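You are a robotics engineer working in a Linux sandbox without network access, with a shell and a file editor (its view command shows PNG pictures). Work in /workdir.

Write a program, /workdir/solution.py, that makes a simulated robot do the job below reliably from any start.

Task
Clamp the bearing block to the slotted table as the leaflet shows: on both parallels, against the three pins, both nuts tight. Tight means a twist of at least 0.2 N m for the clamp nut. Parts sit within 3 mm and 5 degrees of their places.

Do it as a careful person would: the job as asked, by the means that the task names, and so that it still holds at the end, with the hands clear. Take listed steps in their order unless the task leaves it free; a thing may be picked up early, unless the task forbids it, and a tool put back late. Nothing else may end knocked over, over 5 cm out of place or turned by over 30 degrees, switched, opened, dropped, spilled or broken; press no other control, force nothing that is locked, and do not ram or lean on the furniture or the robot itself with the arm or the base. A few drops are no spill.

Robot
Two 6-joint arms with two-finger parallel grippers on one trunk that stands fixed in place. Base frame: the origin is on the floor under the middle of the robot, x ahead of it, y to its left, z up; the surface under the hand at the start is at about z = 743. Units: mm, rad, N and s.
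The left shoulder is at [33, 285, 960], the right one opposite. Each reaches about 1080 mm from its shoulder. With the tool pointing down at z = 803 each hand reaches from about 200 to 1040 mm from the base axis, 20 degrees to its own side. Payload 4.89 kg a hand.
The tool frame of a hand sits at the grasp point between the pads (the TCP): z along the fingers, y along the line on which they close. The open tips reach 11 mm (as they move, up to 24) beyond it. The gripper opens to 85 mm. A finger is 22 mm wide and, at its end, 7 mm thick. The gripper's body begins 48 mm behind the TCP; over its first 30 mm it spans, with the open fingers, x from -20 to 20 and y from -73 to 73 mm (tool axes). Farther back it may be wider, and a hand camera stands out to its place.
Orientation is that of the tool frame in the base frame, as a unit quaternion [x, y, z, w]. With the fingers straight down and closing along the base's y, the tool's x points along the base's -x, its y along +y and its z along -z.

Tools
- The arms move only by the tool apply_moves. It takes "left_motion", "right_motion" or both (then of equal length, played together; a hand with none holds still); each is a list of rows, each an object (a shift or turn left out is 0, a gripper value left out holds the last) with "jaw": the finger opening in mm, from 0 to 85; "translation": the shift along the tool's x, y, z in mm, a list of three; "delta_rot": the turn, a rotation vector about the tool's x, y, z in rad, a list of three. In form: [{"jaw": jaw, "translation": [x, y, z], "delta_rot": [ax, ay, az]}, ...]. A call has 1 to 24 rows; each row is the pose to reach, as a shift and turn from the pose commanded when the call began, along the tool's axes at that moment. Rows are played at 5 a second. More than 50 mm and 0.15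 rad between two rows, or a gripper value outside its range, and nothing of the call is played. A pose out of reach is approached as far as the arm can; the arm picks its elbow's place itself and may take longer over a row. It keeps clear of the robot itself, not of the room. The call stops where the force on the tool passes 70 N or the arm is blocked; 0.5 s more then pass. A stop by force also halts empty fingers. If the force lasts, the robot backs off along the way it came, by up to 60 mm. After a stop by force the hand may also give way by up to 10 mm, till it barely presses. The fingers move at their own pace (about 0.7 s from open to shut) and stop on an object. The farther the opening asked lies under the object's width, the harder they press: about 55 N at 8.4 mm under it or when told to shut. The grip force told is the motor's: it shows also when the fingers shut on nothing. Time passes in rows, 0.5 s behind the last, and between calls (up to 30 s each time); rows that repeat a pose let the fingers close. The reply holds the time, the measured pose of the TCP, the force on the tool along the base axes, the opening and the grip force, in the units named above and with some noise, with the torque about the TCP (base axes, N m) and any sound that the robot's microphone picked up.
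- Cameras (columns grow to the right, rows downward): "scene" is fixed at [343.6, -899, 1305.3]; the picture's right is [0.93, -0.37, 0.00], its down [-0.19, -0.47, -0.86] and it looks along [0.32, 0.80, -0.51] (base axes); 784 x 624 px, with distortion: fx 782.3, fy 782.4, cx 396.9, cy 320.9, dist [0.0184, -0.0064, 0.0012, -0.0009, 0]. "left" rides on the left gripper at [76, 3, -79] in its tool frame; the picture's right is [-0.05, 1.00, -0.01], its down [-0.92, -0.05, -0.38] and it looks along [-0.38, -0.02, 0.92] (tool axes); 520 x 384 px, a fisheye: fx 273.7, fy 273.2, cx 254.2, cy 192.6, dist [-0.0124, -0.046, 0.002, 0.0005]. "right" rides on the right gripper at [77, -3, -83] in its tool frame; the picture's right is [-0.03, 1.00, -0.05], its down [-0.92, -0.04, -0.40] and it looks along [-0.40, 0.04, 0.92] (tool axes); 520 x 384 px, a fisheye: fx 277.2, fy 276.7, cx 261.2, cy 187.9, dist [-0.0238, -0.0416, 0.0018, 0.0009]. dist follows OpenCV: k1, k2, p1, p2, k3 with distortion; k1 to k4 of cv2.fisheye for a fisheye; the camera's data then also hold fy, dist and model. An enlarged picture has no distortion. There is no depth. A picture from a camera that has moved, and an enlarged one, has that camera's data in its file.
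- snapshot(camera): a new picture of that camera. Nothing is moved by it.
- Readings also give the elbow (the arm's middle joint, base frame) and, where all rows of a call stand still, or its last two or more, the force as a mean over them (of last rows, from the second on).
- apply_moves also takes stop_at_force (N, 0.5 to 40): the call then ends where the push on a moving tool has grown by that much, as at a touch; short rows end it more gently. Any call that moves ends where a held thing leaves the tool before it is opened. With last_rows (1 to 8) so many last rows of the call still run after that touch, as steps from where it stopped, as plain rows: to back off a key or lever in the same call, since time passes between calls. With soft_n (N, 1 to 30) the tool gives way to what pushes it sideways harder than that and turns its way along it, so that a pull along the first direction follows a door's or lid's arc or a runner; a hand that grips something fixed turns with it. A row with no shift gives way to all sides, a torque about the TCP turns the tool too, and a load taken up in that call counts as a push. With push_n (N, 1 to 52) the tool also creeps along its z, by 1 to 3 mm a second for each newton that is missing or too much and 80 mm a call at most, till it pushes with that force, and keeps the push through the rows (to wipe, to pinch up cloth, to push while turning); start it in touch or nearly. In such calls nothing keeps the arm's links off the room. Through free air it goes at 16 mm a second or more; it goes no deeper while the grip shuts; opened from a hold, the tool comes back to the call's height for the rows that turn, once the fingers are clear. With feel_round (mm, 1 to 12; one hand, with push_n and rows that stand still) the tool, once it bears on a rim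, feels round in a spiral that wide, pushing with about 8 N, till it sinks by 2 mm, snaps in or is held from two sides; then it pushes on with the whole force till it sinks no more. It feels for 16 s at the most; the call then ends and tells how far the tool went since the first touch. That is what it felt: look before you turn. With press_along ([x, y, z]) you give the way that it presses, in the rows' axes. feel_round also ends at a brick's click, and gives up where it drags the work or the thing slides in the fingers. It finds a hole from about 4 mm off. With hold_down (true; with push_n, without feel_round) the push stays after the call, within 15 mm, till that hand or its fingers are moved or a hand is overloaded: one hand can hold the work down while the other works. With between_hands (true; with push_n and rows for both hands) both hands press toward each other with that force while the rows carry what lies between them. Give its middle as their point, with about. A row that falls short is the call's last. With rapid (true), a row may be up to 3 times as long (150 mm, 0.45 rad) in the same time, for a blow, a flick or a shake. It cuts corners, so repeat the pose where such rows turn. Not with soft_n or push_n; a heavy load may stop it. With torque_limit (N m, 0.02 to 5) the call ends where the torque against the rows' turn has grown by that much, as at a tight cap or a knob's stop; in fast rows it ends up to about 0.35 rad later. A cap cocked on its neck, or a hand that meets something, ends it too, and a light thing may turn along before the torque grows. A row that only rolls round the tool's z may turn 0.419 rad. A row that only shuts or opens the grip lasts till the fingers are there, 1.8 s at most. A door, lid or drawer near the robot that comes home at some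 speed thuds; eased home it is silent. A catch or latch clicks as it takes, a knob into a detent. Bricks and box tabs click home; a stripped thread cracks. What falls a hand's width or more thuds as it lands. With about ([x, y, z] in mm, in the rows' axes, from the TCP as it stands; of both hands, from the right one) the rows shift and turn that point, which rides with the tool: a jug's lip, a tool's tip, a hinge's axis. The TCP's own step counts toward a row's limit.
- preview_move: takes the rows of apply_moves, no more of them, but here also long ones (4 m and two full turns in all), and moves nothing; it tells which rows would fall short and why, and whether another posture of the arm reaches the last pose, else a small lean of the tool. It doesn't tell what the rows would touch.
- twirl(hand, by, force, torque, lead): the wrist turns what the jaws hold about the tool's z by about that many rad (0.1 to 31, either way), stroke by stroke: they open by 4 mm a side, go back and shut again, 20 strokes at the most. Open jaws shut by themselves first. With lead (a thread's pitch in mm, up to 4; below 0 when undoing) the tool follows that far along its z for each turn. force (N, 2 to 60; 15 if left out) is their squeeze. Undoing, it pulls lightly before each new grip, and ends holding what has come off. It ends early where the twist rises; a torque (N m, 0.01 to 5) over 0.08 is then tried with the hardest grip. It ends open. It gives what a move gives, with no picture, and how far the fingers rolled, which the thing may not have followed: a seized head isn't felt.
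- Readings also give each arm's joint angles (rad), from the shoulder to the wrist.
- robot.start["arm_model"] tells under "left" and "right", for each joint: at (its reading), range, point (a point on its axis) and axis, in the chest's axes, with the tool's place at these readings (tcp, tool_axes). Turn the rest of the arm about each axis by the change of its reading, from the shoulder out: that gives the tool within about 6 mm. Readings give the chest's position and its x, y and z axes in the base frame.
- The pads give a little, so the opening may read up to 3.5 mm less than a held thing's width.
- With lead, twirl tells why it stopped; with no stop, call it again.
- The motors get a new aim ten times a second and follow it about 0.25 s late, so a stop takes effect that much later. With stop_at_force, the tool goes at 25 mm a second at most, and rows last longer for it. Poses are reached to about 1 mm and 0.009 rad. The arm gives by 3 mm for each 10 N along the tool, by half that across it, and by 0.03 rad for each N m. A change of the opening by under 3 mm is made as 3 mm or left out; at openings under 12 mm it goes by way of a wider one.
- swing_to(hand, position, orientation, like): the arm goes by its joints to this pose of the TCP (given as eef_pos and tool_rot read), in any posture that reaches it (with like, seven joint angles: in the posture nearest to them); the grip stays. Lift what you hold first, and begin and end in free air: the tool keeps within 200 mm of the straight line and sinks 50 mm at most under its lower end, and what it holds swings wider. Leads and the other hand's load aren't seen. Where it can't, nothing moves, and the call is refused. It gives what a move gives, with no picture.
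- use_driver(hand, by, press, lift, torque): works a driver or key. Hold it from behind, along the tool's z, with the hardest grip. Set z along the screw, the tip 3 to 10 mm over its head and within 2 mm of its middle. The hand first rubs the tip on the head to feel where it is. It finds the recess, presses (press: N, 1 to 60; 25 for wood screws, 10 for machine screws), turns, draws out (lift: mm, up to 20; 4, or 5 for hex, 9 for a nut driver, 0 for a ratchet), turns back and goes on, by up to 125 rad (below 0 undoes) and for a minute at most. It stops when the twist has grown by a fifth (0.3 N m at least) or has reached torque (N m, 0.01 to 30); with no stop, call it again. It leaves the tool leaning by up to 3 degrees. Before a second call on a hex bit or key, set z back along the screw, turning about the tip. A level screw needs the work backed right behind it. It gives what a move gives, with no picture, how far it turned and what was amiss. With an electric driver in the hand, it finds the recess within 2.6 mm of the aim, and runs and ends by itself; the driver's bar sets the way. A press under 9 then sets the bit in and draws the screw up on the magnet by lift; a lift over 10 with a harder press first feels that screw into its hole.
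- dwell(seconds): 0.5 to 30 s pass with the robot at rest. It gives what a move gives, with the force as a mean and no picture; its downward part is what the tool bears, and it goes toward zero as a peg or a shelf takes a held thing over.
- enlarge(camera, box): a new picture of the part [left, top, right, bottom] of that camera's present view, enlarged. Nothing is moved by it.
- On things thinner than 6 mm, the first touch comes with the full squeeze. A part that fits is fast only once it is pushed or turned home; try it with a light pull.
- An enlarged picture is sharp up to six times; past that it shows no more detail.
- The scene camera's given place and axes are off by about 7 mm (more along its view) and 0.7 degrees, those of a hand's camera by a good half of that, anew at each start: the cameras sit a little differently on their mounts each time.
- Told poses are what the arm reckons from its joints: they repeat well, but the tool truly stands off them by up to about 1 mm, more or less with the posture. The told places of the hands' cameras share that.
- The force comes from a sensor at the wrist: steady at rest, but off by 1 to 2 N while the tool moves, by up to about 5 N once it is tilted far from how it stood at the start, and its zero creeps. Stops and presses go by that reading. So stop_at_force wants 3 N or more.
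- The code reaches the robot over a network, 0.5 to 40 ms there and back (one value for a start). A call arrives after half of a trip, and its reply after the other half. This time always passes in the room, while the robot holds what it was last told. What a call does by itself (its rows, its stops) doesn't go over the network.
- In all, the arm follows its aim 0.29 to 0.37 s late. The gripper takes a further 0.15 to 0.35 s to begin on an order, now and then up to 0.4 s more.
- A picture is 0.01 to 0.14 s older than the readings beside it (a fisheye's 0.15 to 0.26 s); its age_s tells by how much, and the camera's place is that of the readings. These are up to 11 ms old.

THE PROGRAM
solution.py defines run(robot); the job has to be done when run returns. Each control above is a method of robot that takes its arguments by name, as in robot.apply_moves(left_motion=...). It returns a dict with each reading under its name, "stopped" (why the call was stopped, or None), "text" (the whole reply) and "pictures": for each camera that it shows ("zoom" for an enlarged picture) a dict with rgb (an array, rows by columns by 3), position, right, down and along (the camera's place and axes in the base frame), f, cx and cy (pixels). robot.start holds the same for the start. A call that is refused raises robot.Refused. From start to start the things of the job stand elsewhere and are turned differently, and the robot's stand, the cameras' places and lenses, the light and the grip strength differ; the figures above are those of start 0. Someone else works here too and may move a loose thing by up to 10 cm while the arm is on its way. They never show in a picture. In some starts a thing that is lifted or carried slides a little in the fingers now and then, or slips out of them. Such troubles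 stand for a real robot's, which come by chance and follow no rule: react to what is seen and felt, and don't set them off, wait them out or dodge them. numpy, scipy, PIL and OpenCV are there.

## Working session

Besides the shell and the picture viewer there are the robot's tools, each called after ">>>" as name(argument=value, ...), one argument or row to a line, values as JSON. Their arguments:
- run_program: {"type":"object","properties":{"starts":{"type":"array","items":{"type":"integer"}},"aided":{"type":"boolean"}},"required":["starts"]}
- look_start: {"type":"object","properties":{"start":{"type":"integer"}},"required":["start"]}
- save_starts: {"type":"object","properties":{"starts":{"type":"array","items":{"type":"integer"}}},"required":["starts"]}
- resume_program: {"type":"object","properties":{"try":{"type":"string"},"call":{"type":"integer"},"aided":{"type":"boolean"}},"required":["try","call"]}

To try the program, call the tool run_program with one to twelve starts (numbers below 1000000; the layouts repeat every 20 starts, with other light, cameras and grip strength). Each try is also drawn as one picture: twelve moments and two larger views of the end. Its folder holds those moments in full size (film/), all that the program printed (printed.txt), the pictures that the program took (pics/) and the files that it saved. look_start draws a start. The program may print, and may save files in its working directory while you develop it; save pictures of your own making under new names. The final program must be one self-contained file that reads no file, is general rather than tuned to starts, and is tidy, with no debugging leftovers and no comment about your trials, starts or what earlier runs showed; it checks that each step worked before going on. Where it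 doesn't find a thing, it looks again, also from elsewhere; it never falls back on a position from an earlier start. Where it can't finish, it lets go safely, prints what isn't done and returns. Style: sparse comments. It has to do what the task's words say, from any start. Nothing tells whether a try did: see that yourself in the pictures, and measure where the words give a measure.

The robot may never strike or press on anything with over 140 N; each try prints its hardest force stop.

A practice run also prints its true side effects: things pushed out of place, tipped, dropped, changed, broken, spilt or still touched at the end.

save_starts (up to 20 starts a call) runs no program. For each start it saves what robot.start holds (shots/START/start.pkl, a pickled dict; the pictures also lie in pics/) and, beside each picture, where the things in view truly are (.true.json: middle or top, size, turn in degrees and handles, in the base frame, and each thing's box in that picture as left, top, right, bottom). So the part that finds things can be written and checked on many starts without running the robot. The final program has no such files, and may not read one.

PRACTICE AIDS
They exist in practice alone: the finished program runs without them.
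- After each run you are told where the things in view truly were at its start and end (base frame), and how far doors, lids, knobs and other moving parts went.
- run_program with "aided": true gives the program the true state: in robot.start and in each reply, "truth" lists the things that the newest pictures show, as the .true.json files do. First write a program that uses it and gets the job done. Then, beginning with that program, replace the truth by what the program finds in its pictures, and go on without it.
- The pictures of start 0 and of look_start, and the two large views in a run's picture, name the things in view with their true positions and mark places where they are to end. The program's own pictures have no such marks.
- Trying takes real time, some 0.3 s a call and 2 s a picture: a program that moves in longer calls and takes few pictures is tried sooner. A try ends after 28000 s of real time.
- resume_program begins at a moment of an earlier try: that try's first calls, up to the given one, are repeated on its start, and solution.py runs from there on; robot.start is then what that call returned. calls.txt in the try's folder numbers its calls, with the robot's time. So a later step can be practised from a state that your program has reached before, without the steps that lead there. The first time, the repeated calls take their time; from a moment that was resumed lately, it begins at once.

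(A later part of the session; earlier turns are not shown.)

```bash
cd /workdir && cat src/f_detect.py src/f_hull.py
```

```text
# ---------------------------------------------------------------- finding the parts

CELL = 2


def oddness(view, bench_points):
    """For each pixel, from 0 to 1, how little it looks like the green bench around it."""
    tones = view.tones
    colour = np.dstack([tones.mean(2), greenness(tones), tones[..., 2] - tones[..., 0]])
    pixels = view.project(bench_points)
    pixels = pixels[view.covers(pixels)]
    bench = np.zeros(view.room.shape, np.uint8)
    bench[tuple(np.int32(pixels).T[::-1])] = 1
    bench = (cv2.dilate(bench, np.ones((15, 15))) > 0) & (view.room > 4) if len(pixels) > 20 else view.room > 4
    around = np.median(colour[bench], axis=0)
    for limits, blur in (((0.6, 0.08, 0.15), 20), ((0.2, 0.05, 0.1), 12)):
        like = np.float32((abs(colour - around) < limits).all(2) & bench)[..., None]
        sums = cv2.blur(cv2.blur(np.dstack([like * colour, like]), (2 * blur,) * 2), (2 * blur,) * 2)
        around = (sums[..., :3] + 0.02 * around) / (sums[..., 3:] + 0.02)
    light, green, blue = np.moveaxis(colour - around, 2, 0)
    return ramp(np.sqrt((light / 0.3) ** 2 + (np.minimum(green, 0) / 0.1) ** 2 + (blue / 0.22) ** 2), 0.45, 1.1)


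def solidity(views, grid):
    """For a grid of points, how surely all views show something there, and how many views show the place."""
    total, least, count = np.zeros((3,) + grid.shape[:2], np.float32)
    least += 1
    for view in views:
        near = norm((grid - view.eye)[..., :2]) < 1.25 * (view.eye - grid)[..., 2]
        for box in ndimage.find_objects(near.astype(int)):
            pixels = view.project(grid[box])
            covered, odd = view.covers(pixels, 6) & near[box], sample(view.odd, pixels)
            total[box] += covered * odd
            count[box] += covered
            least[box] = np.minimum(least[box], np.where(covered, odd, 1))
    return np.float32((count >= 2) * (0.7 * ramp(total / np.maximum(count, 1), 0.4, 1) + 0.3 * least)), count


def shadow(shape, T, corner, size):
    """The cells that a shape covers from above, in a grid of that size that begins at that corner."""
    mask = np.zeros(size, np.uint8)
    for corners in shape.corners:
        cells = (apply(T, corners)[:, :2] - corner) / CELL
        cv2.fillConvexPoly(mask, cv2.convexHull(np.int32(16 * cells[:, ::-1])), 1, shift=4)
    return mask > 0


def grown(mask, by):
    return cv2.distanceTransform(np.uint8(~mask), cv2.DIST_L2, 3) * CELL <= by


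def best_overlap(patch, shape, rest, yaws):
    """Where a shape's shadow covers the patch best: the merit, the cell and the yaw."""
    half = int(shape.radius / CELL) + 5
    places = []
    for yaw in yaws:
        inside = shadow(shape, flat(0, 0, 0, yaw) @ rest, -half * CELL, (2 * half + 1,) * 2)
        outside = grown(inside, 7) & ~inside
        merit = cv2.filter2D(patch, -1, np.float32(inside / inside.sum() - outside / outside.sum()),
                             borderType=cv2.BORDER_CONSTANT)
        places.append((merit.max(), np.unravel_index(merit.argmax(), merit.shape), yaw))
    return max(places)


def nearest_views(views, point, count=6):
    seeing = [view for view in views if view.covers(view.project(point[None]), 12)[0]]
    return sorted(seeing, key=lambda view: norm(view.eye - point))[:count]


class Bench:
    """What stands where. Grids are laid out in the table's frame."""

    def __init__(self, table, scale, leaflet):
        self.scale = scale
        self.shapes = {kind: Shape(*drawing, scale) for kind, drawing in DRAWINGS.items()}
        self.table = Thing("table", table_shape(scale), table)
        foot = flat(*leaflet[:2, 3], table[2, 3], heading(leaflet[:3, 0]))
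        self.leaflet = Thing("leaflet", STAND, foot @ FROM_HAND)
        self.walls = Thing("walls", WALLS, table)
        self.things, self.riddles, self.clutter = [], [], np.zeros((0, 3))
        self.cells = ground(-590, 600, -270, 410, 0, CELL)
        self.bare = np.zeros(self.cells.shape[:2], bool)

    @property
    def height(self):
        return self.table.T[2, 3]

    def others(self, *left_out):
        return [thing for thing in [self.table, self.leaflet, self.walls] + self.things if thing not in left_out]

    def around(self, thing, within=70):
        return [other for other in self.others(thing) if other.distance(thing.middle) < thing.shape.radius + within]

    def footprint(self, thing):
        return shadow(thing.shape, inv(self.table.T) @ thing.T, self.cells[0, 0, :2], self.bare.shape)

    def covered(self, things, margin):
        return grown(np.any([self.footprint(thing) for thing in things], axis=0), margin)

    def over_table(self, point, margin=0.0):
        return (abs(apply(inv(self.table.T), point))[:2] < np.multiply((154, 75), self.scale) + margin).all()

    def missing(self):
        return [kind for kind, spots in STEPS.items() for _ in spots[sum(t.kind == kind for t in self.things):]]

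    def surplus(self, thing):
        """Whether all parts of its kind are known already, and were seen more clearly."""
        better = [t for t in self.things if t.kind == thing.kind and (t.place or t.score > thing.score + 0.1)]
        return thing.kind in STEPS and len(better) >= len(STEPS[thing.kind])

    def above(self, thing):
        """The parts that a part would meet on its way straight up."""
        raised = [thing.at(shifted(thing.T, z * Z)) for z in (2, 8, 16, 26, 38, 50)]
        return [other for other in self.around(thing, 50)
                if other.kind in STEPS and any(other.overlaps(ghost) for ghost in raised)]

    def burden(self, thing):
        return [other for other in self.above(thing) if other.middle[2] > thing.middle[2]
                and not (other.place and other.kind in ("pin", "bolt"))]

    def settled(self, views, thing):
        """The part laid onto a level surface, if it nearly lies so; a round one gets its y axis level."""
        T, shape = thing.T, thing.shape
        if thing.kind in ROUND:
            T = T @ flat(0, 0, 0, heading(-T[2]))
        for S, face in itertools.product(flips(thing), [-Z] + OTHER_FACES[thing.kind]):
            tilt = swing((T @ S)[:3, :3] @ unit(np.array(face, float)), -Z)
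            level = thing.at(turned(T @ S, tilt, thing.middle))
            gaps = self.height + self.scale * np.array([0, LEDGE, TOP, 42, 62]) - level.points[:, 2].min()
            if norm(tilt) < 0.1 and abs(gaps).min() < 1.5:
                level.T = shifted(level.T, min(gaps, key=abs) * Z)
                level = fitted(views, level, (2, 2, 0, 0, 0, 0.05), (2, 1.5), self.around(level))
                if level.score > thing.score - 0.06:
                    return level
        return Thing(thing.kind, shape, T, thing.score)

    def mark_odd(self, views):
        open_bench = ~self.covered([self.table, self.leaflet], 30) & (abs(self.cells[..., 1] - 50) < 280)
        for view in views:
            view.odd = oddness(view, apply(self.table.T, self.cells[::4, ::4][open_bench[::4, ::4]]))

    def detect(self, views, middle=None, radius=np.inf):
        """Finds anew what lies on the bench within a circle."""
        middle = self.table.middle if middle is None else middle
        self.things = [t for t in self.things if self.over_table(t.middle) or norm((t.middle - middle)[:2]) > radius]
        self.clutter = self.clutter[norm((self.clutter - middle)[:, :2]) > radius]
        grid = apply(self.table.T, self.cells)
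        self.mark_odd(views)
        (low, count), (high, _) = (solidity(views, grid + z * Z) for z in (4, 11))
        solid, away = np.maximum(low, high), norm((grid - middle)[..., :2])
        self.bare = np.where((count >= 2) & (away < radius), solid < 0.3, self.bare)
        solid *= ~self.covered(self.others(), 4)
        todo = (solid > 0.3) & (away < radius + 70)
        self.riddles = []
        while todo.any():
            labels = ndimage.label(todo, np.ones((3, 3)))[0]
            blob = labels == np.bincount(labels[todo]).argmax()
            if blob.sum() < 10:
                break
            small = np.ptp(np.argwhere(blob), axis=0).max() * CELL < 260
            thing = self.identify(views, solid, blob) if small else None
            if thing and not self.surplus(thing):
                self.things += [thing] + self.pins_in(views, thing)
                solid *= ~self.covered([thing], 4)
                todo &= ~self.covered([thing], 6)
                self.bare |= self.covered([thing], 10)
            else:
                todo &= ~blob
                if small and ndimage.binary_erosion(blob & (away < radius), np.ones((3, 3))).any():
                    columns = grid[blob & (away < radius)][::2, None] + np.arange(6, 125, 8)[:, None] * Z
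                    firm = np.minimum.accumulate(solidity(views, columns)[0], axis=1) > 0.6
                    self.clutter = np.vstack([self.clutter, columns[firm]])
                    self.riddles.append(grid[blob].mean(0))

    def identify(self, views, solid, blob):
        """The part that explains a blob best, or None."""
        box = ndimage.find_objects(grown(blob, 14).astype(int))[0]
        filled = ndimage.binary_fill_holes(blob[box])
        patch = np.maximum(solid[box] * grown(blob, 4)[box], (filled & ~blob[box]) * solid[blob].mean())
        patch = np.float32(ramp(patch, 0, np.percentile(solid[blob], 70)))
        guesses = []
        for kind, shape in self.shapes.items():
            for face in [-Z] + OTHER_FACES.get(kind, []):
                rest, upright = resting(shape, face), face[2] == -1
                area = shadow(shape, rest, -90, (90, 90)).sum()
                if 0.2 < area / filled.sum() < 2.2:
                    yaws = np.radians(np.arange(0, 180 if upright else 360, 9))
                    yaws = yaws[:1] if kind in ROUND and abs(face[2]) == 1 else yaws
                    merit, cell, yaw = best_overlap(patch, shape, rest, yaws)
                    spot = self.table.T @ flat(*self.cells[box][cell], yaw)
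                    guesses.append((merit, kind, spot, rest, upright, len(yaws) > 1))
        found = []
        for merit, kind, spot, rest, upright, directed in sorted(guesses, key=lambda g: -g[0] - 0.3 * g[4]):
            shape, near = self.shapes[kind], nearest_views(views, spot[:3, 3])
            size = np.ptp(apply(rest, shape.points), axis=0)
            over = apply(spot, [[(0, 0, size[2] + 0.75 * size[:2].min() + 10)]])
            sure = {thing.kind for _, thing in found if thing.score > 0.7}
            if merit < 0.42 or sure and kind not in sure or kind in ROUND and solidity(views, over)[0].max() > 0.9:
                continue
            turns = [0] if not directed or kind in ("pin", "parallel", "block", "dowel block") else [0, 180]
            if kind == "packer" or kind == "bolt" and upright:
                turns = [0, 90, 180, 270] if kind == "packer" else [0, 60, 120]
            for turn in np.radians(turns):
                thing = Thing(kind, shape, spot @ flat(0, 0, 0, turn) @ rest)
                sigma, others = (5, 5, 0, 0, 0, 0.2 * directed), self.around(thing)
                thing = fitted(near, thing, sigma, (9, 5), others, against_bench=True)
                thing = fitted(near, thing, sigma, (3, 2, 1.5), others)
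                if blob[self.footprint(thing)].sum() > 0.3 * self.footprint(thing).sum():
                    # From afar, the collar of an upturned nut shows only faintly.
                    bonus = 0.08 * upright + 0.2 * (kind == "nut" and rest[2, 2] < -0.9)
                    found.append((thing.score + 0.3 * merit + bonus, thing))
        best = max(found, key=lambda f: f[0], default=(0, None))[1]
        return best if best and best.score > {"nut": 0.61, "small nut": 1}.get(best.kind, 0.55) else None

    def pins_in(self, views, holder):
        pins = []
        for rim in holder.shape.rims if holder.kind == "dowel block" else []:
            pin = Thing("pin", self.shapes["pin"], holder.T @ flat(*rim.mean(0)[:2], 8 * self.scale))
            pin = fitted(nearest_views(views, pin.middle), pin, (1.5, 1.5, 1, 0, 0, 0), (3, 2, 1.5), [holder])
            if pin.score > 0.55:
                pins.append(pin)
        return pins


# ---------------------------------------------------------------- finding a part that has fallen anyhow

VOXEL = 3


def change(view, before, points):
    """For each pixel, from 0 to 1, how much it differs from an earlier picture taken from about the same place."""
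    now, then = view.project(points), before.project(points)
    warp = np.linalg.lstsq(np.c_[now, np.ones(len(now))], then, rcond=None)[0].T
    old = cv2.warpAffine(before.tones, warp, view.room.shape[::-1], flags=cv2.INTER_LINEAR | cv2.WARP_INVERSE_MAP,
                         borderMode=cv2.BORDER_REPLICATE)
    new = view.tones - np.median(sample(view.tones - old, now), axis=0)
    return ramp(contrast(new - np.clip(new, cv2.erode(old, None), cv2.dilate(old, None))), 0.02, 0.1)


class Hull:
    """The space in which the views show something that no known thing accounts for.

    earlier: views from the same places, if there are any; shown: the things that were there then.
    """

    def __init__(self, bench, views, middle, reach, earlier=(), shown=()):
        self.bench, self.views = bench, views
        self.corner = shifted(bench.table.T, (middle - bench.table.middle) * [1, 1, 0]) @ flat(*-reach, VOXEL / 2)
        size = (np.r_[2 * reach, 111] / VOXEL).astype(int)
        grid = apply(self.corner, VOXEL * np.indices(size).reshape(3, size[0], -1).transpose(1, 2, 0))
        bench.mark_odd(views)
        for view, before in zip(views, earlier):
            view.odd = np.minimum(view.odd, change(view, before, bench.table.points))
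        odd, seen = np.zeros((2, len(views)) + grid.shape[:2], np.float32)
        for i, view in enumerate(views):
            pixels = view.project(grid)
            odd[i], seen[i] = sample(view.odd, pixels), view.covers(pixels)
        some = (odd * seen).sum(0) > 1.2
        points, odd, seen = grid[some], odd[:, some], seen[:, some] > 0
        for view, clear in zip(views, seen):
            rays = points - view.eye
            behind = view.eye + rays * (bench.height - view.eye[2]) / rays[:, 2:]
            for thing in bench.others():
                ends, grow = (points, 0) if thing in shown else (behind, 1.5)
                clear[clear] = ~thing.hides(view.eye, ends[clear], grow)
        count = seen.sum(0)
        self.solid = np.zeros(size, np.float32)
        self.solid[some.reshape(size)] = ramp((odd * seen).sum(0) / (count + 0.4), 0.45, 0.85) * (count > 1)

    def relief(self):
        """The height of what a part could lie on, for each column of the hull."""
        heights = np.full(self.solid.shape[:2], -VOXEL / 2, np.float32)
        prisms = [apply(inv(self.corner) @ thing.T, corners) for thing in [self.bench.table] + self.bench.things
                  for corners in thing.shape.corners if thing.kind != "bolt"]
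        for corners in sorted(prisms, key=lambda corners: corners[:, 2].max()):
            outline = cv2.convexHull(np.int32(16 * corners[:, 1::-1] / VOXEL))
            cv2.fillConvexPoly(heights, outline, corners[:, 2].max(), shift=4)
        return cv2.erode(heights, None)

    def value(self, points):
        index = np.moveaxis(apply(inv(self.corner), points), -1, 0) / VOXEL
        return ndimage.map_coordinates(self.solid, index, order=1)

    def guesses(self, shape, count=2000):
        """Poses at rest that put a shape's skin into the hull and its surroundings outside it, the best first."""
        random = np.random.default_rng(0)
        seeds = VOXEL * np.argwhere(ndimage.uniform_filter(self.solid, 3) > 0.45)
        if not len(seeds):
            return []
        cloud = random.uniform(shape.low - 7, shape.high + 7, (5000, 3))
        depth = shape.distance(cloud)
        probes = np.vstack([cloud[abs(depth + 2) < 2][:100], cloud[abs(depth - 5) < 2][:100]]) - shape.middle
        relief = self.relief()

        def merit(turns, middles):
            points = probes @ turns.transpose(0, 2, 1) + middles[:, None]
            values, skin = self.value(points), apply(inv(self.corner), points[:, :100])
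            above = skin[..., 2] - sample(relief, skin[..., 1::-1] / VOXEL)
            afloat = 0.015 * abs(above.min(1) - 2) + 0.005 * above.mean(1)
            return values[:, :100].mean(1) - 0.5 * values[:, 100:].mean(1) - afloat

        turns = Rotation.from_quat(random.normal(size=(count, 4))).as_matrix()
        middles = apply(self.corner, random.choice(seeds, count))
        merits = merit(turns, middles)
        for spread in np.geomspace(8, 1, 45):
            steps = random.normal(0, spread, (2, len(merits), 3))
            tried = Rotation.from_rotvec(steps[0] / 25).as_matrix() @ turns, middles + steps[1]
            new = merit(*tried)
            better = new > merits
            turns[better], middles[better], merits[better] = tried[0][better], tried[1][better], new[better]
            keep = np.argsort(-merits)[:int(0.95 * len(merits))]
            turns, middles, merits = turns[keep], middles[keep], merits[keep]
        return [pose(middle, rotvec(turn)) @ pose(-shape.middle) for turn, middle in zip(turns, middles)]

    def sharpened(self, thing):
        sigma, others = (5, 5, 5, 0.2, 0.2, 0.2), self.bench.around(thing, 40)
        thing = fitted(self.views, thing, sigma, (7, 4), others, against_bench=True)
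        return fitted(self.views, thing, sigma, (3, 2, 1.5), others)

    def merit(self, thing):
        sunk = any(thing.overlaps(other, 2.5) for other in self.bench.around(thing, 0) if other.kind != "bolt")
        return thing.score + 0.3 * self.value(thing.points).mean() - 0.2 * sunk

    def find(self, kind):
        shape, tried = self.bench.shapes[kind], []
        for T in self.guesses(shape):
            guess = Thing(kind, shape, T)
            if len(tried) < 14 and all(other.distance(guess.points[::3]).max() > 3 for other in tried):
                tried.append(guess)
        best, before = max(map(self.sharpened, tried), key=self.merit, default=None), None
        turns = [np.pi * X, np.pi * Y, np.pi / 2 * X, np.pi / 2 * Z, *(0.35 * np.eye(3)), *(-0.35 * np.eye(3))]
        while best and (not before or self.merit(best) > self.merit(before) + 0.02):
            nearby = [best.at(shifted(turned(best.T, best.T[:3, :3] @ turn, best.middle), -sunk * Z))
                      for turn in turns for sunk in (0, 5)]
            before, best = best, max([best, *map(self.sharpened, nearby)], key=self.merit)
        return self.bench.settled(self.views, best) if best and self.merit(best) > 0.62 else None
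```

```bash
cd /workdir && cat src/g_plan.py
```

```text
# ---------------------------------------------------------------- choosing a grip

AROUND = [np.array([np.sin(a), np.cos(a), 0]) for a in np.radians([0, 90, 30, 150, 60, 120])]
# Per kind: the point that is gripped, the lines to close along, the width, how far the tips pass the point, a cost.
GRIPS = {
    "pin": [((0, 0, 33), [Y], 12, 10, 0), ((0, 0, 37), [Y], 12, 3, 30), ((0, 0, 21), [Z], 41, 3, 40)],
    "bolt": [((0, 0, 56), AROUND[:1], 8, 11, 0), ((0, 0, 56), AROUND[1:], 8, 11, 4), ((0, 0, 30), AROUND, 8, 9, 25),
             ((0, 0, 3), [X], 26, 3, 60), ((0, 0, 3), [Y], 17, 3, 60)],
    "parallel": [((x, 0, 8), [Y], 12, 5, abs(x)) for x in (0, 9, -9, 20, -20, 32, -32)]
                + [((x, 0, 7), [Z], 14, 3, 10 + abs(x)) for x in (0, 25, -25)] + [((0, 0, 7), [X], 80, 3, 20)],
    "block": [((x, 0, 11), [Y], 50, 7, 2 * abs(x)) for x in (0, 7, -7, 15, -15)] + [((0, 0, 10), [Z], 20, 7, 10)],
    "packer": [((-3, 0, 24), [Y, -Y], 26, 12, 0), ((-9, 0, 34), [Y, -Y], 26, 6, 10), ((0, 0, 11), [Y, -Y], 26, 6, 25),
               ((0, 0, 14), [X, -X], 38, 7, 15), ((-13, 0, 39), [X, -X], 12, 2.5, 30)],
    "strap": [((x, 0, 7), [Y, -Y], 24, 4, abs(x + 3)) for x in (-3, -12, 6, -21, 15)]
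             + [((-12, 0, 6), [Z], 12, 8, 10), ((0, 0, 6), [X], 76, 3, 30)],
    "nut": [((0, 0, 9.5), [Y], 28, 5, 0), ((0, 0, 6.5), [Y], 28, 4, 20), ((8, 0, 7), [Z], 14, 3, 40)],
}
# The face that a part is stood on in between, where one move can't set it upright.
HALFWAY = {"pin": X, "bolt": (0, 1, 0.072), "parallel": X, "block": X, "packer": X, "strap": -X, "nut": X}


def lean(T):
    return np.degrees(np.arccos(np.clip(-T[2, 2], -1, 1)))


def grips(kind, scale):
    """The ways to hold a part: their cost, the tool's pose in the part's frame and the width."""
    for point, lines, width, depth, cost in GRIPS[kind]:
        for line, tilt in itertools.product(lines, np.radians(np.arange(0, 360, 7.5))):
            down = X if line[2] else -Z
            T = pose(np.multiply(point, scale))
            T[:3, :3] = np.array([np.cross(line, down), line, down]).T
            for aside, past, extra in ((0, depth, 0), (5, 4, 10), (8, 3, 16), (5, 1, 55), (0, 1, 60)):
                for x in {aside, -aside}:
                    pad = pose((x, 0, past * scale - fingertip(min(width * scale, 85))))
                    yield cost + extra, T @ pose(turn=tilt * Y) @ pad, width * scale


class Hop:
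    """A way to take a part from one pose to another: each with the opening that has room there."""

    def __init__(self, cost, arm, thing, grip, width, start, end):
        self.cost, self.arm, self.thing, self.grip, self.width = cost, arm, thing, grip, width
        (start, self.opening), (self.end, self.release) = start, end
        self.pick = inv(thing.T) @ start @ grip


class Obstacles:
    """Things to keep the hand and the wrist off, and loose points of what is not known."""

    def __init__(self, things, clutter=np.zeros((0, 3))):
        clouds = [thing.points for thing in things] + [clutter]
        self.points = np.vstack(clouds)
        self.owners = np.repeat(np.arange(len(clouds)), [len(cloud) for cloud in clouds])
        self.large = [(i, thing, clouds[i][:, 2].max()) for i, thing in enumerate(things) if thing.shape.radius > 60]
        self.vague = np.array([thing.kind in ("leaflet", "walls") for thing in things] + [False])
        self.tree = spatial.cKDTree(self.points)

    def gaps(self, T, opening, joints):
        """How far the hand at a tool pose and the wrist's joints stay from each thing."""
        hand = Thing("hand", hand_shape(opening), T @ FROM_HAND)
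        gaps, own = np.full(len(self.vague), 99.0), hand.points
        near = np.array(self.tree.query_ball_point(hand.middle, hand.shape.radius + 8), int)
        local = apply(inv(hand.T), self.points[near])
        boxed = ((local > hand.shape.low - 8) & (local < hand.shape.high + 8)).all(1)
        np.minimum.at(gaps, self.owners[near[boxed]], hand.shape.distance(local[boxed]))
        away, nearest = self.tree.query(joints)
        np.minimum.at(gaps, self.owners[nearest], away - 62)
        for i, thing, top in self.large:
            away = thing.distance(np.vstack([joints, own[own[:, 2] < top + 25]]))
            gaps[i] = min(gaps[i], away[:3].min() - 62, away[3:].min(initial=99))
        return gaps - self.vague


class Planner:
    def __init__(self, bench, arms):
        self.bench, self.arms = bench, arms
        self.tall = Obstacles([bench.leaflet, bench.walls])
        self.failed = []

    def headroom(self, arm, T, held=None):
        """How far a travelling hand stays from all that is tall; below zero if out of reach."""
        room = self.tall.gaps(T, 85, arm.posture(T)[3]).min()
        if held:
            room = min(room, self.bench.leaflet.distance(apply(T, held.points)).min())
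        return room if arm.reaches(T) else -99

    def aloft(self, T, held=None):
        """The pose raised until the hand and what it holds pass over all parts."""
        points = apply(T @ FROM_HAND, hand_shape(12).hull)
        if held:
            points = np.vstack([points, apply(T @ held.T, held.shape.hull)])
        return shifted(T, max(0, self.bench.height + 90 * self.bench.scale + 12 - points[:, 2].min()) * Z)

    def route(self, arm, target, held=None):
        """Up and across over all parts, clear of the leaflet; a load goes round the table rather than over it."""
        bench = self.bench
        up, over = (self.aloft(T, held) for T in (arm.aim, target))
        direct = arm.between(up, over, 5, 0.02)
        start, end, home = (apply(inv(bench.table.T), T[:3, 3])[:2] for T in (up, over, arm.rest))
        inward = unit(home - (start + end) / 2)
        ways = [[]] + [[(start + end) / 2 + by * inward] for by in (50, 110, 180)]
        ways += [[start + by * inward, end + by * inward] for by in (60, 130)]
        risk = np.ones(bench.bare.shape, np.float32)
        if held:
            risk += 5 * bench.covered([bench.table], 10) + 3 * bench.covered([bench.table], 45)
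            risk += 3 * bench.covered(bench.others(), 25)
            ring = [(215 * i, y) for i in SIGNS for y in (-150, 0, 140)] + [(end[0], -150), (end[0], 140)]
            ways += [way for n in (1, 2) for way in itertools.permutations(ring, n)]

        def cost(way):
            corners = np.array([start, *way, end])
            cells = (np.linspace(corners[:-1], corners[1:], 50) - bench.cells[0, 0, :2]) / CELL
            return norm(np.diff(corners, axis=0)) @ sample(risk, cells[..., ::-1]).mean(0)

        def stations(way):
            corners = apply(bench.table.T, np.c_[[start, *way, end], np.zeros(len(way) + 2)])
            gone = np.cumsum(norm(np.diff(corners, axis=0)) + 1e-6)
            poses = [direct[round(share * (len(direct) - 1))] for share in gone / gone[-1]]
            return [up] + [shifted(T, (at - T[:3, 3]) * [1, 1, 0]) for T, at in zip(poses, corners[1:])]

        def room(route):
            return min(self.headroom(arm, T, held) for a, b in zip(route, route[1:]) for T in arm.between(a, b, 25))

        wanted = min(20, room([up, up]), room([over, over])) - 1
        routes = [stations(way) for way in sorted(ways, key=cost)]
        return next((route for route in routes if room(route) > wanted), None) or max(routes, key=room)

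    def stance(self, arm, thing, T, grip, width, obstacles):
        """What it costs to hold a part at a pose, and the best opening there."""
        tool, floor, best = T @ grip, self.bench.height, (np.inf, 0)
        if lean(tool) > (3 if thing.kind == "nut" and T[2, 3] > floor + 65 and T[2, 2] > 0.999 else 58):
            return best
        if apply(tool @ FROM_HAND, hand_shape(width).hull)[:, 2].min() < floor + 1.4 or not arm.reaches(tool, 4):
            return best
        _, roll, stretch, joints = arm.posture(tool)
        for opening in np.minimum(width + np.array([16, 10, 6]), 85):
            gaps = obstacles.gaps(tool, opening, joints)
            if gaps.min() > 1.5:
                hand = Thing("hand", hand_shape(opening), grip @ FROM_HAND)
                gaps = np.r_[gaps, hand.distance(thing.shape.points).min()]
            if gaps.min() > 1.5:
                best = min(best, ((np.maximum(7 + 5 * np.r_[obstacles.vague, 0] - gaps, 0) ** 2).sum(), opening))
            if best[0] < 4 or gaps.min() < -4:
                break
        if (best[0] == np.inf or joints[:, 2].min() < floor + 72
                or not arm.reaches(self.aloft(tool, thing.at(inv(grip))), 2)):
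            return np.inf, 0
        strain = 8 * ramp(abs(roll), 1, 3) + 10 * ramp(stretch, arm.length - 200, arm.length)
        tips = fingertip(width) * Z
        failures = sum(norm(apply(P, tips) - apply(tool, tips)) < 7 and abs(P[:, 1] @ tool[:, 1]) > 0.92
                       for P in self.failed)
        return best[0] + lean(tool) + strain + 15 * failures ** 2, best[1]

    def obstacles(self, *left_out):
        return Obstacles(self.bench.others(*left_out), self.bench.clutter)

    def askew(self, thing):
        """Poses that the closing fingers may turn a part into; gripping it so lets the arm reach farther."""
        out = min((thing.middle - arm.base for arm in self.arms), key=norm)
        axis = unit(np.cross(out, Z))
        return [(cost, turned(thing.T, turn, thing.middle))
                for cost, turn in ((30, 0.1 * axis), (50, 0.2 * axis), (50, 0.35 * Z), (50, -0.35 * Z))]

    def hop(self, thing, ends, limit, askew=False):
        """The cheapest way to bring a part to one of the ends, (cost, poses that it passes) each, or None."""
        at_end = self.obstacles(thing)
        at_start = self.obstacles() if askew else at_end
        same = np.array(alike(thing))
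        starts = [(0, thing.T)] + (self.askew(thing) if askew else [])
        starts = [(cost, [T @ S]) for cost, T in starts for S in same]
        ends = [(cost, [T @ S for T in path]) for cost, path in ends for S in same]
        costs = [np.array([cost for cost, _ in side]) for side in (starts, ends)]
        ups = [np.array([path[0][2, :3] for _, path in side]) for side in (starts, ends)]
        options = []
        for cost, grip, width in grips(thing.kind, self.bench.scale):
            leans = [np.degrees(np.arccos(np.clip(-up @ grip[:3, 2], -1, 1))) for up in ups]
            bounds = [c + np.where(angle < 58, angle, np.inf) for c, angle in zip(costs, leans)]
            if width < 82:
                options.append((cost + bounds[0].min() + bounds[1].min(), cost, grip, width, bounds))

        def cheapest(side, obstacles, bounds, budget):
            best = budget, None
            for i in np.argsort(bounds):
                if bounds[i] >= best[0]:
                    break
                extra, path = side[i]
                each, openings = zip(*(self.stance(arm, thing, T, grip, width, obstacles) for T in path))
                if extra + max(each) < best[0]:
                    best = extra + max(each), (path[-1], min(openings))
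            return best

        found = None
        options.sort(key=lambda option: option[0])
        for (least, cost, grip, width, bounds), arm in itertools.product(options, self.arms):
            if least >= limit:
                break
            taking, start = cheapest(starts, at_start, bounds[0], limit - cost - bounds[1].min())
            leaving, end = cheapest(ends, at_end, bounds[1], limit - cost - taking) if start else (0, None)
            if end:
                found = Hop(cost + taking + leaving, arm, thing, grip, width, start, end)
                limit = found.cost - 3
        return found

    def free_spots(self, thing, count=4):
        """Spots of bare bench with room for a part, near the table and within reach of both arms if possible."""
        bench = self.bench
        free = ndimage.binary_closing(bench.bare, np.ones((3, 3))) & ~bench.covered(bench.others(), 0)
        room = cv2.distanceTransform(np.uint8(free), cv2.DIST_L2, 3) * CELL - thing.shape.radius
        grid = apply(bench.table.T, bench.cells)
        farthest = np.max([norm((grid - arm.base)[..., :2]) for arm in self.arms], axis=0)
        cost = np.where(room > 6, 30 * ramp(room, 40, 6) + 0.3 * np.maximum(farthest - 780, 0), np.inf)
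        cost += 0.03 * norm(bench.cells) + 0.3 * np.maximum(560 - grid[..., 0], 0)
        spots = []
        while len(spots) < count and np.isfinite(cost.min()):
            best = np.unravel_index(cost.argmin(), cost.shape)
            spots.append((cost[best], bench.table.T @ pose(bench.cells[best])))
            cost[norm(grid - grid[best]) < 120] = np.inf
        return spots

    def resting_poses(self, thing):
        """Poses on free spots, with their costs: first the upright ones, then those on other faces."""
        spots = self.free_spots(thing)
        for faces in ([-Z], [HALFWAY[thing.kind]], OTHER_FACES[thing.kind]):
            yield [(cost, spot @ flat(0, 0, 0, yaw) @ resting(thing.shape, face)) for cost, spot in spots
                   for face in faces
                   for yaw in np.radians([0] if thing.kind in ROUND and face[2] else np.arange(0, 360, 45))]

    def detour(self, thing):
        """A way to a free spot, with the part set upright there, or else so that the next move can do that."""
        upright, *others = ([(cost, [T]) for cost, T in ends] for ends in self.resting_poses(thing))
        askew = thing.kind not in ROUND or abs(thing.T[2, 2]) < 0.9
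        found = upright and self.hop(thing, upright, 300, askew)
        for ends in others:
            if ends and not found:
                ends = [(cost + 120 * (not self.hop(thing.at(path[0]), upright, 260)), path) for cost, path in ends]
                found = self.hop(thing, ends, 400, askew)
        return found

    def stroke(self, thing):
        """How shut fingertips on a part's top can draw it toward the open: the arm, its pose, the shift; or None."""
        column = thing.middle + np.arange(0, thing.shape.radius, 0.5)[:, None] * Z
        top = column[np.flatnonzero(thing.distance(column) < 0.3)[-1]]
        near, obstacles = self.bench.around(thing), self.obstacles(thing)

        def room(way):
            return sum(min(other.distance(thing.points + share * way + 5 * Z).min(), 20)
                       for other in near for share in (0.3, 0.6, 1)) - 0.1 * way[0]

        headings = np.radians(np.arange(0, 360, 30))
        ways = sorted((apply(flat(0, 0, 0, angle), 25 * X) for angle in headings), key=room, reverse=True)
        for way, slant, arm, spin in itertools.product(ways[:4], (0, 0.3, 0.6, 0.9), self.arms, headings):
            T = attitude(slant * unit(np.cross(top - arm.base, Z)), spin)
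            T = shifted(T, top - fingertip(0) * T[:3, 2])
            if all(arm.reaches(P, 4) and obstacles.gaps(P, 0, arm.posture(P)[3]).min() > -0.5
                   for P in (self.aloft(T), T, shifted(T, way))):
                return arm, T, way
        return None

    def shelf(self, arm, held, width):
        """Where a held part can be put down as it is held, and the opening that lets go of it; or None."""
        obstacles = self.obstacles()
        for ends in self.resting_poses(held):
            for (_, T), S in itertools.product(ends, alike(held)):
                cost, opening = self.stance(arm, held, T @ S, inv(held.T), width, obstacles)
                if cost < 120:
                    return T @ S, opening
        return None


class Place:
    """Where a part belongs; a bolt is set down lead_in away from there."""

    def __init__(self, bench, kind, x, y, z):
        yaw = np.pi if x > 0 and kind in ("packer", "strap") else 0
        self.bench, self.kind, self.side = bench, kind, np.sign(x)
        self.T = bench.table.T @ flat(*np.multiply((x, y, z), bench.scale), yaw)
        self.model = Thing(kind, bench.shapes[kind], self.T)
        self.lead_in = bench.table.T[:3, 0] * self.side * (81 * bench.scale + 2.5)
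        self.path = [shifted(self.T, self.lead_in)] * (kind == "bolt") + [self.T]

    @property
    def thing(self):
        return next((thing for thing in self.bench.things if thing.place is self), None)

    def suits(self, thing, shift, turn):
        """Whether a part sits here to within that shift and turn."""
        if self.kind in ROUND:
            turns = [np.arccos(np.clip((thing.T @ S)[2, 2], -1, 1)) for S in flips(thing)]
        else:
            turns = [norm(rotvec(inv(self.T) @ thing.T @ S)) for S in flips(thing)]
        return norm(thing.middle - self.model.middle) < shift and min(turns) < turn

    def engages(self, thing):
        """Whether a bolt stands in this half of the slot, or a nut on this bolt."""
        x, y, z = apply(inv(self.T), thing.T[:3, 3]) / self.bench.scale
        along = {"bolt": -64 < x * self.side < 80 and z < 3, "nut": abs(x) < 8 and abs(z) < 12}
        return along.get(self.kind, False) and abs(y) < 4 and thing.T[2, 2] > 0.95

    def blockers(self):
        earlier = list(STEPS)[:list(STEPS).index(self.kind) + 1]
        sweep = [shifted(self.T, share * self.lead_in) for share in np.linspace(0, 1, 1 + 4 * (self.kind == "bolt"))]
        return [thing for T in sweep for thing in self.bench.above(self.model.at(T))
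                if not (thing.place and thing.kind in earlier)]
```

```bash
cd /workdir && sed -n 1,300p src/h_job.py
```

```text
# ---------------------------------------------------------------- moving about and looking

class Worker:
    def __init__(self, robot):
        self.arms = [Arm(robot, name) for name in ("left", "right")]
        self.arm = self.bench = self.planner = self.held = None
        self.records = []

    def use(self, arm):
        """One arm works at a time; the other waits by the trunk."""
        if self.arm and self.arm is not arm:
            self.travel(self.arm.rest)
        self.arm = arm

    def travel(self, target, jaw=None):
        route = self.planner.route(self.arm, target, self.held) if self.planner else []
        self.arm.go(*route, target, jaw=jaw, step=30 if self.held else 45)

    def carried(self):
        return [self.held.at(self.arm.tool @ self.held.T)] if self.held else []

    def viewpoint(self, arm, target, spin, distance, slant=0.0):
        """A pose whose camera looks at the target; it slants less, and leans outward, where the reach demands it."""
        out = unit((target - arm.base) * [1, 1, 0])
        T = attitude((0, 0, 0), heading(out) + spin)
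        T = shifted(T, target - apply(T, arm.mount[:3, 3] + distance * np.array([-0.2, 0, 0.98])))
        for angle in np.arange(0, 0.9, 0.05):
            leant = turned(turned(T, -slant * T[:3, 1], target), angle * np.cross(out, Z), target)
            if arm.reaches(leant, 5) and (not self.planner or self.planner.headroom(arm, leant) > 25):
                return leant
        return None

    def look_from(self, arm, T):
        self.use(arm)
        self.travel(T, jaw=85)
        return arm.look()

    def tour(self, arm, stops):
        poses = [self.viewpoint(arm, *stop) for stop in stops]
        return [self.look_from(arm, T) for T in poses if T is not None]

    def overview(self, arm, table, aside=0.0):
        stops = ((110, 240, 1), (380, 240, 0), (250, 150, -1.2), (420, 50, -0.5), (230, 0, 0.3), (380, -140, 0),
                 (110, -150, 0.6))
        return self.tour(arm, [(apply(table, (-(x + 60 * aside) * arm.side, y, 0)), (spin + aside) * arm.side, 340)
                               for x, y, spin in stops])

    def touch_table(self, arm, table, scale):
        """The told height of the shut fingertips on the table's top."""
        spot = apply(table, np.multiply((-95 * arm.side, -26, TOP), scale))
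        T = shifted(attitude((0, 0, 0), heading(spot - arm.base)), spot + fingertip(0) * Z)
        if not arm.reaches(shifted(T, 120 * Z), 5):
            return []
        self.use(arm)
        arm.go(shifted(T, 120 * Z), shifted(T, 30 * Z), jaw=0)
        felt = arm.feel(shifted(T, -30 * Z), 4)
        height = arm.tool[2, 3] - arm.bias[2] - fingertip(0)
        arm.go(shifted(T, 120 * Z))
        return [(arm, height)] if felt else []

    def find_table(self):
        """The table's pose and scale, and views from all round it."""
        for x, y, spin in ((660, 130, 0), (600, 40, 0.7), (720, 230, -0.7)):
            views = [self.look_from(arm, shifted(attitude((0, 0, 0), spin * arm.side), (x, y * arm.side, 1080)))
                     for arm in self.arms]
            _, table, scale = rough_table(views, 740)
            close = []
            for arm in self.arms[::-1]:
                middle = apply(table, (-25 * arm.side, 0, TOP))
                close += self.tour(arm, [(middle, -2.2, 260), (middle, -1.3, 280), (middle, 0, 260, 0.45),
                                         (middle, 0.5 * arm.side, 230), (middle, 1.3, 280), (middle, 2.2, 260)])
            table, scale, score = calibrate(close, self.arms, table, scale, (16, 12, 9, 6, 4, 3, 2, 1.5, 1))
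            if score > 0.5:
                return table, scale, close
        raise Trouble("the slotted table was not found")

    def survey(self):
        """Finds the table, fits the cameras' seats on it, then finds the leaflet and the parts."""
        for arm in self.arms:
            arm.go(arm.rest, jaw=85)
        table, scale, close = self.find_table()
        wide, touches = [], []
        for arm in self.arms:
            touches += self.touch_table(arm, table, scale)
            wide += self.overview(arm, table)
        if not touches:
            raise Trouble("the table's top was not felt")
        for view in close + wide:
            view.mask_hand()
        near = [view for view in close + wide if norm((view.eye - table[:3, 3])[:2]) < 330]
        table, scale, _ = calibrate(near, self.arms, table, scale, (3, 3, 2, 1.5, 1, 1), touches)
        self.bench = Bench(table, scale, find_leaflet(wide, table).T)
        self.planner = Planner(self.bench, self.arms)
        self.bench.detect(close + wide)
        self.records = [(self.round_table(), self.bench.others())]

    def round_table(self):
        middle = apply(self.bench.table.T, 35 * Z)
        arm = min(self.arms, key=lambda arm: norm(arm.base - middle))
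        return self.tour(arm, [(middle, spin, 235, 0.5) for spin in (-2.4, -1.45, -0.5, 0.5, 1.45, 2.4)])

    def screens(self, thing):
        """What hides a part's edges, or lies so near them that it could be taken for them."""
        near = [other for other in self.bench.around(thing, 6) if other.kind in ("block", "packer", "strap")]
        veil = Veil(lambda points: np.any([other.distance(points) < 5.5 for other in near], axis=0))
        return self.bench.around(thing) + self.carried() + [veil]

    def locate(self, views, thing, slack=2.5, guess=None):
        """A standing part, fitted afresh; its score tells whether it is there."""
        # Of a bolt in the slot only the shank shows, and that faintly.
        shank = thing.kind == "bolt" and thing.T[2, 2] > 0.9 and self.bench.over_table(thing.middle, -22)
        turn = 0 if shank or thing.kind in ROUND and abs(thing.T[2, 2]) > 0.9 else 0.04 * slack
        seen = fitted(views, guess or thing, (slack, slack, 0, 0, 0, turn), (1.6 * slack, slack, 1.5, 1, 0.7),
                      self.screens(thing))
        seen.score *= 1.35 if shank else 1
        return seen

    def verify(self, views, thing):
        """Follows a part on the table that has been pushed, and forgets one that is gone."""
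        plain = np.mean([Match(view, thing.shape, thing.T, 1, self.screens(thing)).share for view in views]) > 0.3
        if not plain and thing.kind != "bolt" or thing.kind == "pin" and thing.place and thing.score > 0.6:
            return
        seen = self.locate(views, thing)
        if plain and seen.score < 0.55:
            guesses = [thing.at(shifted(turned(thing.T, turn * Z, thing.middle), (x, y, 0)))
                       for x in (-9, 0, 9) for y in (-9, 0, 9) for turn in (-0.3, 0, 0.3)]
            best = max((self.locate(views, thing, 5, guess) for guess in guesses), key=lambda seen: seen.score)
            seen = best if best.score > max(0.5, seen.score + 0.15) else seen
        if seen.score > 0.4:
            thing.T, thing.score = seen.T, seen.score
            if plain and thing.place and not thing.place.suits(thing, 2.6, 0.075):
                thing.place = None
        elif plain and not self.bench.burden(thing):
            self.bench.things.remove(thing)

    def find_fallen(self, *where):
        for kind in self.bench.missing():
            thing = Hull(self.bench, *where).find(kind)
            if thing:
                self.bench.things.append(thing)
                away = norm((self.bench.clutter - thing.middle)[:, :2])
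                self.bench.clutter = self.bench.clutter[away > thing.shape.radius + 10]

    def inspect(self):
        """Looks round the table from the same places as before: checks what is on it and finds what fell on it."""
        bench, views = self.bench, self.round_table()
        for thing in sorted(bench.things, key=lambda thing: -thing.middle[2]):
            if bench.over_table(thing.middle):
                self.verify(views, thing)
        for record in self.records[::-1]:
            self.find_fallen(views, bench.table.middle, np.array([230, 150]), *record)
        if not bench.missing() and all(thing.place for thing in bench.things if bench.over_table(thing.middle)):
            self.records[1:] = [(views, bench.others())]

    def search(self, middle, radius=180):
        """Finds anew what lies round a point: on the bench, on the table, or leaning on something."""
        middle = np.r_[middle[:2], self.bench.height]
        self.arm.go(self.planner.aloft(self.arm.aim))
        arm = min(self.arms, key=lambda arm: norm(arm.base - middle) - 100 * (arm is self.arm))
        views = []
        for spin in np.radians(np.arange(-150, 180, 60)):
            facing = flat(*middle, heading(middle - arm.base) + spin)
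            poses = (self.viewpoint(arm, apply(facing, -back * X), spin, distance)
                     for back in (110, 55, 0) for distance in (270, 350))
            T = next((T for T in poses if T is not None), None)
            if T is not None:
                views.append(self.look_from(arm, T))
        self.bench.detect(views, middle, radius)
        if self.bench.over_table(middle, 120 if self.bench.missing() else 30):
            self.inspect()
        self.find_fallen(views, middle, np.array([radius, radius]))


# ---------------------------------------------------------------- taking parts and setting them down

class Handler(Worker):
    """While a part is held, self.held has its pose in the tool's frame."""

    width = None

    def over(self, thing, T, opening, by):
        """The tool's pose T, drawn up along the pads until the fingertips are that far over the part."""
        way = Z - T[2, 1] * T[:3, 1]
        return shifted(T, (thing.points[:, 2].max() - apply(T, fingertip(opening) * Z)[2] + by) * way / way[2])

    def take(self, hop):
        """Grips a part, looking twice on the way down whether it is still there."""
        arm, thing = hop.arm, hop.thing
        self.use(arm)
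        target = self.over(thing, thing.T @ hop.pick, hop.opening, 14)
        self.travel(self.planner.aloft(target), jaw=hop.opening)
        for _ in range(2):
            if arm.feel(target, 7, step=10):
                self.planner.failed.append(thing.T @ hop.pick)
                raise Mislaid(f"the fingers met something on the way to the {thing.kind}", thing)
            view = arm.look()
            seen = self.locate([view], thing)
            if thing.kind == "nut":
                upturned = thing.at(turned(thing.T, np.pi * thing.T[:3, 1], thing.middle))
                if self.locate([view], thing, guess=upturned).score > max(seen.score + 0.1, 0.65):
                    thing.T = upturned.T
                    raise Trouble("the nut lies the other way up")
            if seen.score < {"nut": 0.62, "bolt": 0.4}.get(thing.kind, 0.45):
                raise Mislaid(f"the {thing.kind} is no longer where it was", thing)
            thing.T = seen.T
            target = thing.T @ hop.pick
        if not arm.grip(hop.width):
            self.planner.failed.append(target)
            arm.set_jaw(hop.opening)
            raise Mislaid(f"the fingers missed the {thing.kind}", thing)
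        tips = fingertip(hop.width) * Z
        off = apply(inv(arm.tool) @ target, tips) - tips
        self.held, self.width = thing.at(pose(off * [1, 0, 1]) @ inv(hop.grip)), hop.width
        self.bench.things.remove(thing)
        self.held = self.in_hand(arm.look(), (1.5, 0.5, 0, 0, 0, 0))

    def lift(self, force=30):
        """Tells whether the held part came away."""
        start = self.arm.aim
        stuck = self.arm.feel(shifted(start, 24 * Z), force, step=force / 6)
        if stuck:
            self.arm.feel(start, 6)
        return not stuck

    def in_hand(self, view, sigma, sunk=0.0, tipped=0.0):
        """The held part fitted to a view, from a guess that it has sunk or tipped between the pads."""
        up = view.tool[2, :3]
        pads = view.tool @ pose((fingertip(self.width) - 6) * Z, np.arctan2(-up[0], -up[2]) * Y)
        guess = self.held.at(pads @ pose(sunk * Z, tipped * Y) @ inv(pads) @ view.tool @ self.held.T)
        seen = fitted([view], guess, sigma, (3, 2, 1, 0.7), frame=pads)
        seen.T = inv(view.tool) @ seen.T
        return seen

    def check_hold(self, view):
        """Tells whether the part has clearly slid or tipped in the fingers, and follows it then."""
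        best = steady = self.in_hand(view, (0.1, 0.1, 0, 0, 0, 0))
        for turns, spread, margin in (([0], 0, 0.12), ([-0.4, -0.25, -0.1, 0.1, 0.25, 0.4], 0.1, 0.2)):
            if best.score < self.held.score - margin:
                seen = max((self.in_hand(view, (0.1, 0.1, 2, 0, spread, 0), sunk, turn)
                            for sunk in (1, 4, 8, 12, 16) for turn in turns), key=lambda seen: seen.score)
                best = seen if seen.score > best.score + margin else best
        if best is not steady:
            self.held = best
        return best is not steady

    def holding(self, T, rise=0.0):
        """The tool's pose that has the held part at T, or that far over it."""
        return shifted(T, rise * Z) @ inv(self.held.T)

    def hover(self, T, rise):
        """Brings the held part over T and looks at it there."""
        self.travel(self.holding(T, rise))
        view = self.arm.look()
        if self.check_hold(view):
            obstacles = self.planner.obstacles()
            if self.planner.stance(self.arm, self.held, T, inv(self.held.T), self.width, obstacles)[0] == np.inf:
                raise Trouble(f"the {self.held.kind} has turned in the fingers")
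        return view

    def lower(self, T, rise, force=6):
        """Lowers the held part from that far over T until it bears; returns how far over T that is."""
        if not self.arm.feel(self.holding(T, rise), force, step=5):
            self.arm.feel(self.holding(T, -5), force)
        return (self.arm.tool @ self.held.T - T)[2, 3]

    def let_go(self, T, opening):
        """Leaves the held part standing at about T, and looks how it stands."""
        thing = self.held.at(T)
        self.arm.set_jaw(opening)
        self.held = None
        self.bench.things.append(thing)
        self.arm.go(self.over(thing, self.arm.aim, opening, 25), step=8)
        seen = self.locate([self.arm.look()], thing)
        thing.T, thing.score = seen.T, seen.score
        return thing

    def put_aside(self, T, opening):
        self.hover(T, 25)
        self.lower(T, 6)
        thing = self.let_go(T, opening)
        if thing.score < 0.5:
            raise Mislaid(f"the {thing.kind} did not stay where it was put", thing)
        return thing

    def drag(self, arm, T, way):
        self.use(arm)
        self.travel(self.planner.aloft(T), jaw=0)
        if not arm.feel(shifted(T, 6 * Z), 5, step=5) and arm.feel(shifted(T, -5 * Z), 5):
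            poses = [arm.aim] * 3 + arm.between(arm.aim, shifted(arm.aim, way), 2)
            arm.play(poses, push_n=8, press_along=(-arm.aim[2, :3]).tolist())
            arm.aim = arm.tool


# ---------------------------------------------------------------- fitting each kind of part

ROLL = 2.85
TIGHT = 0.2
```

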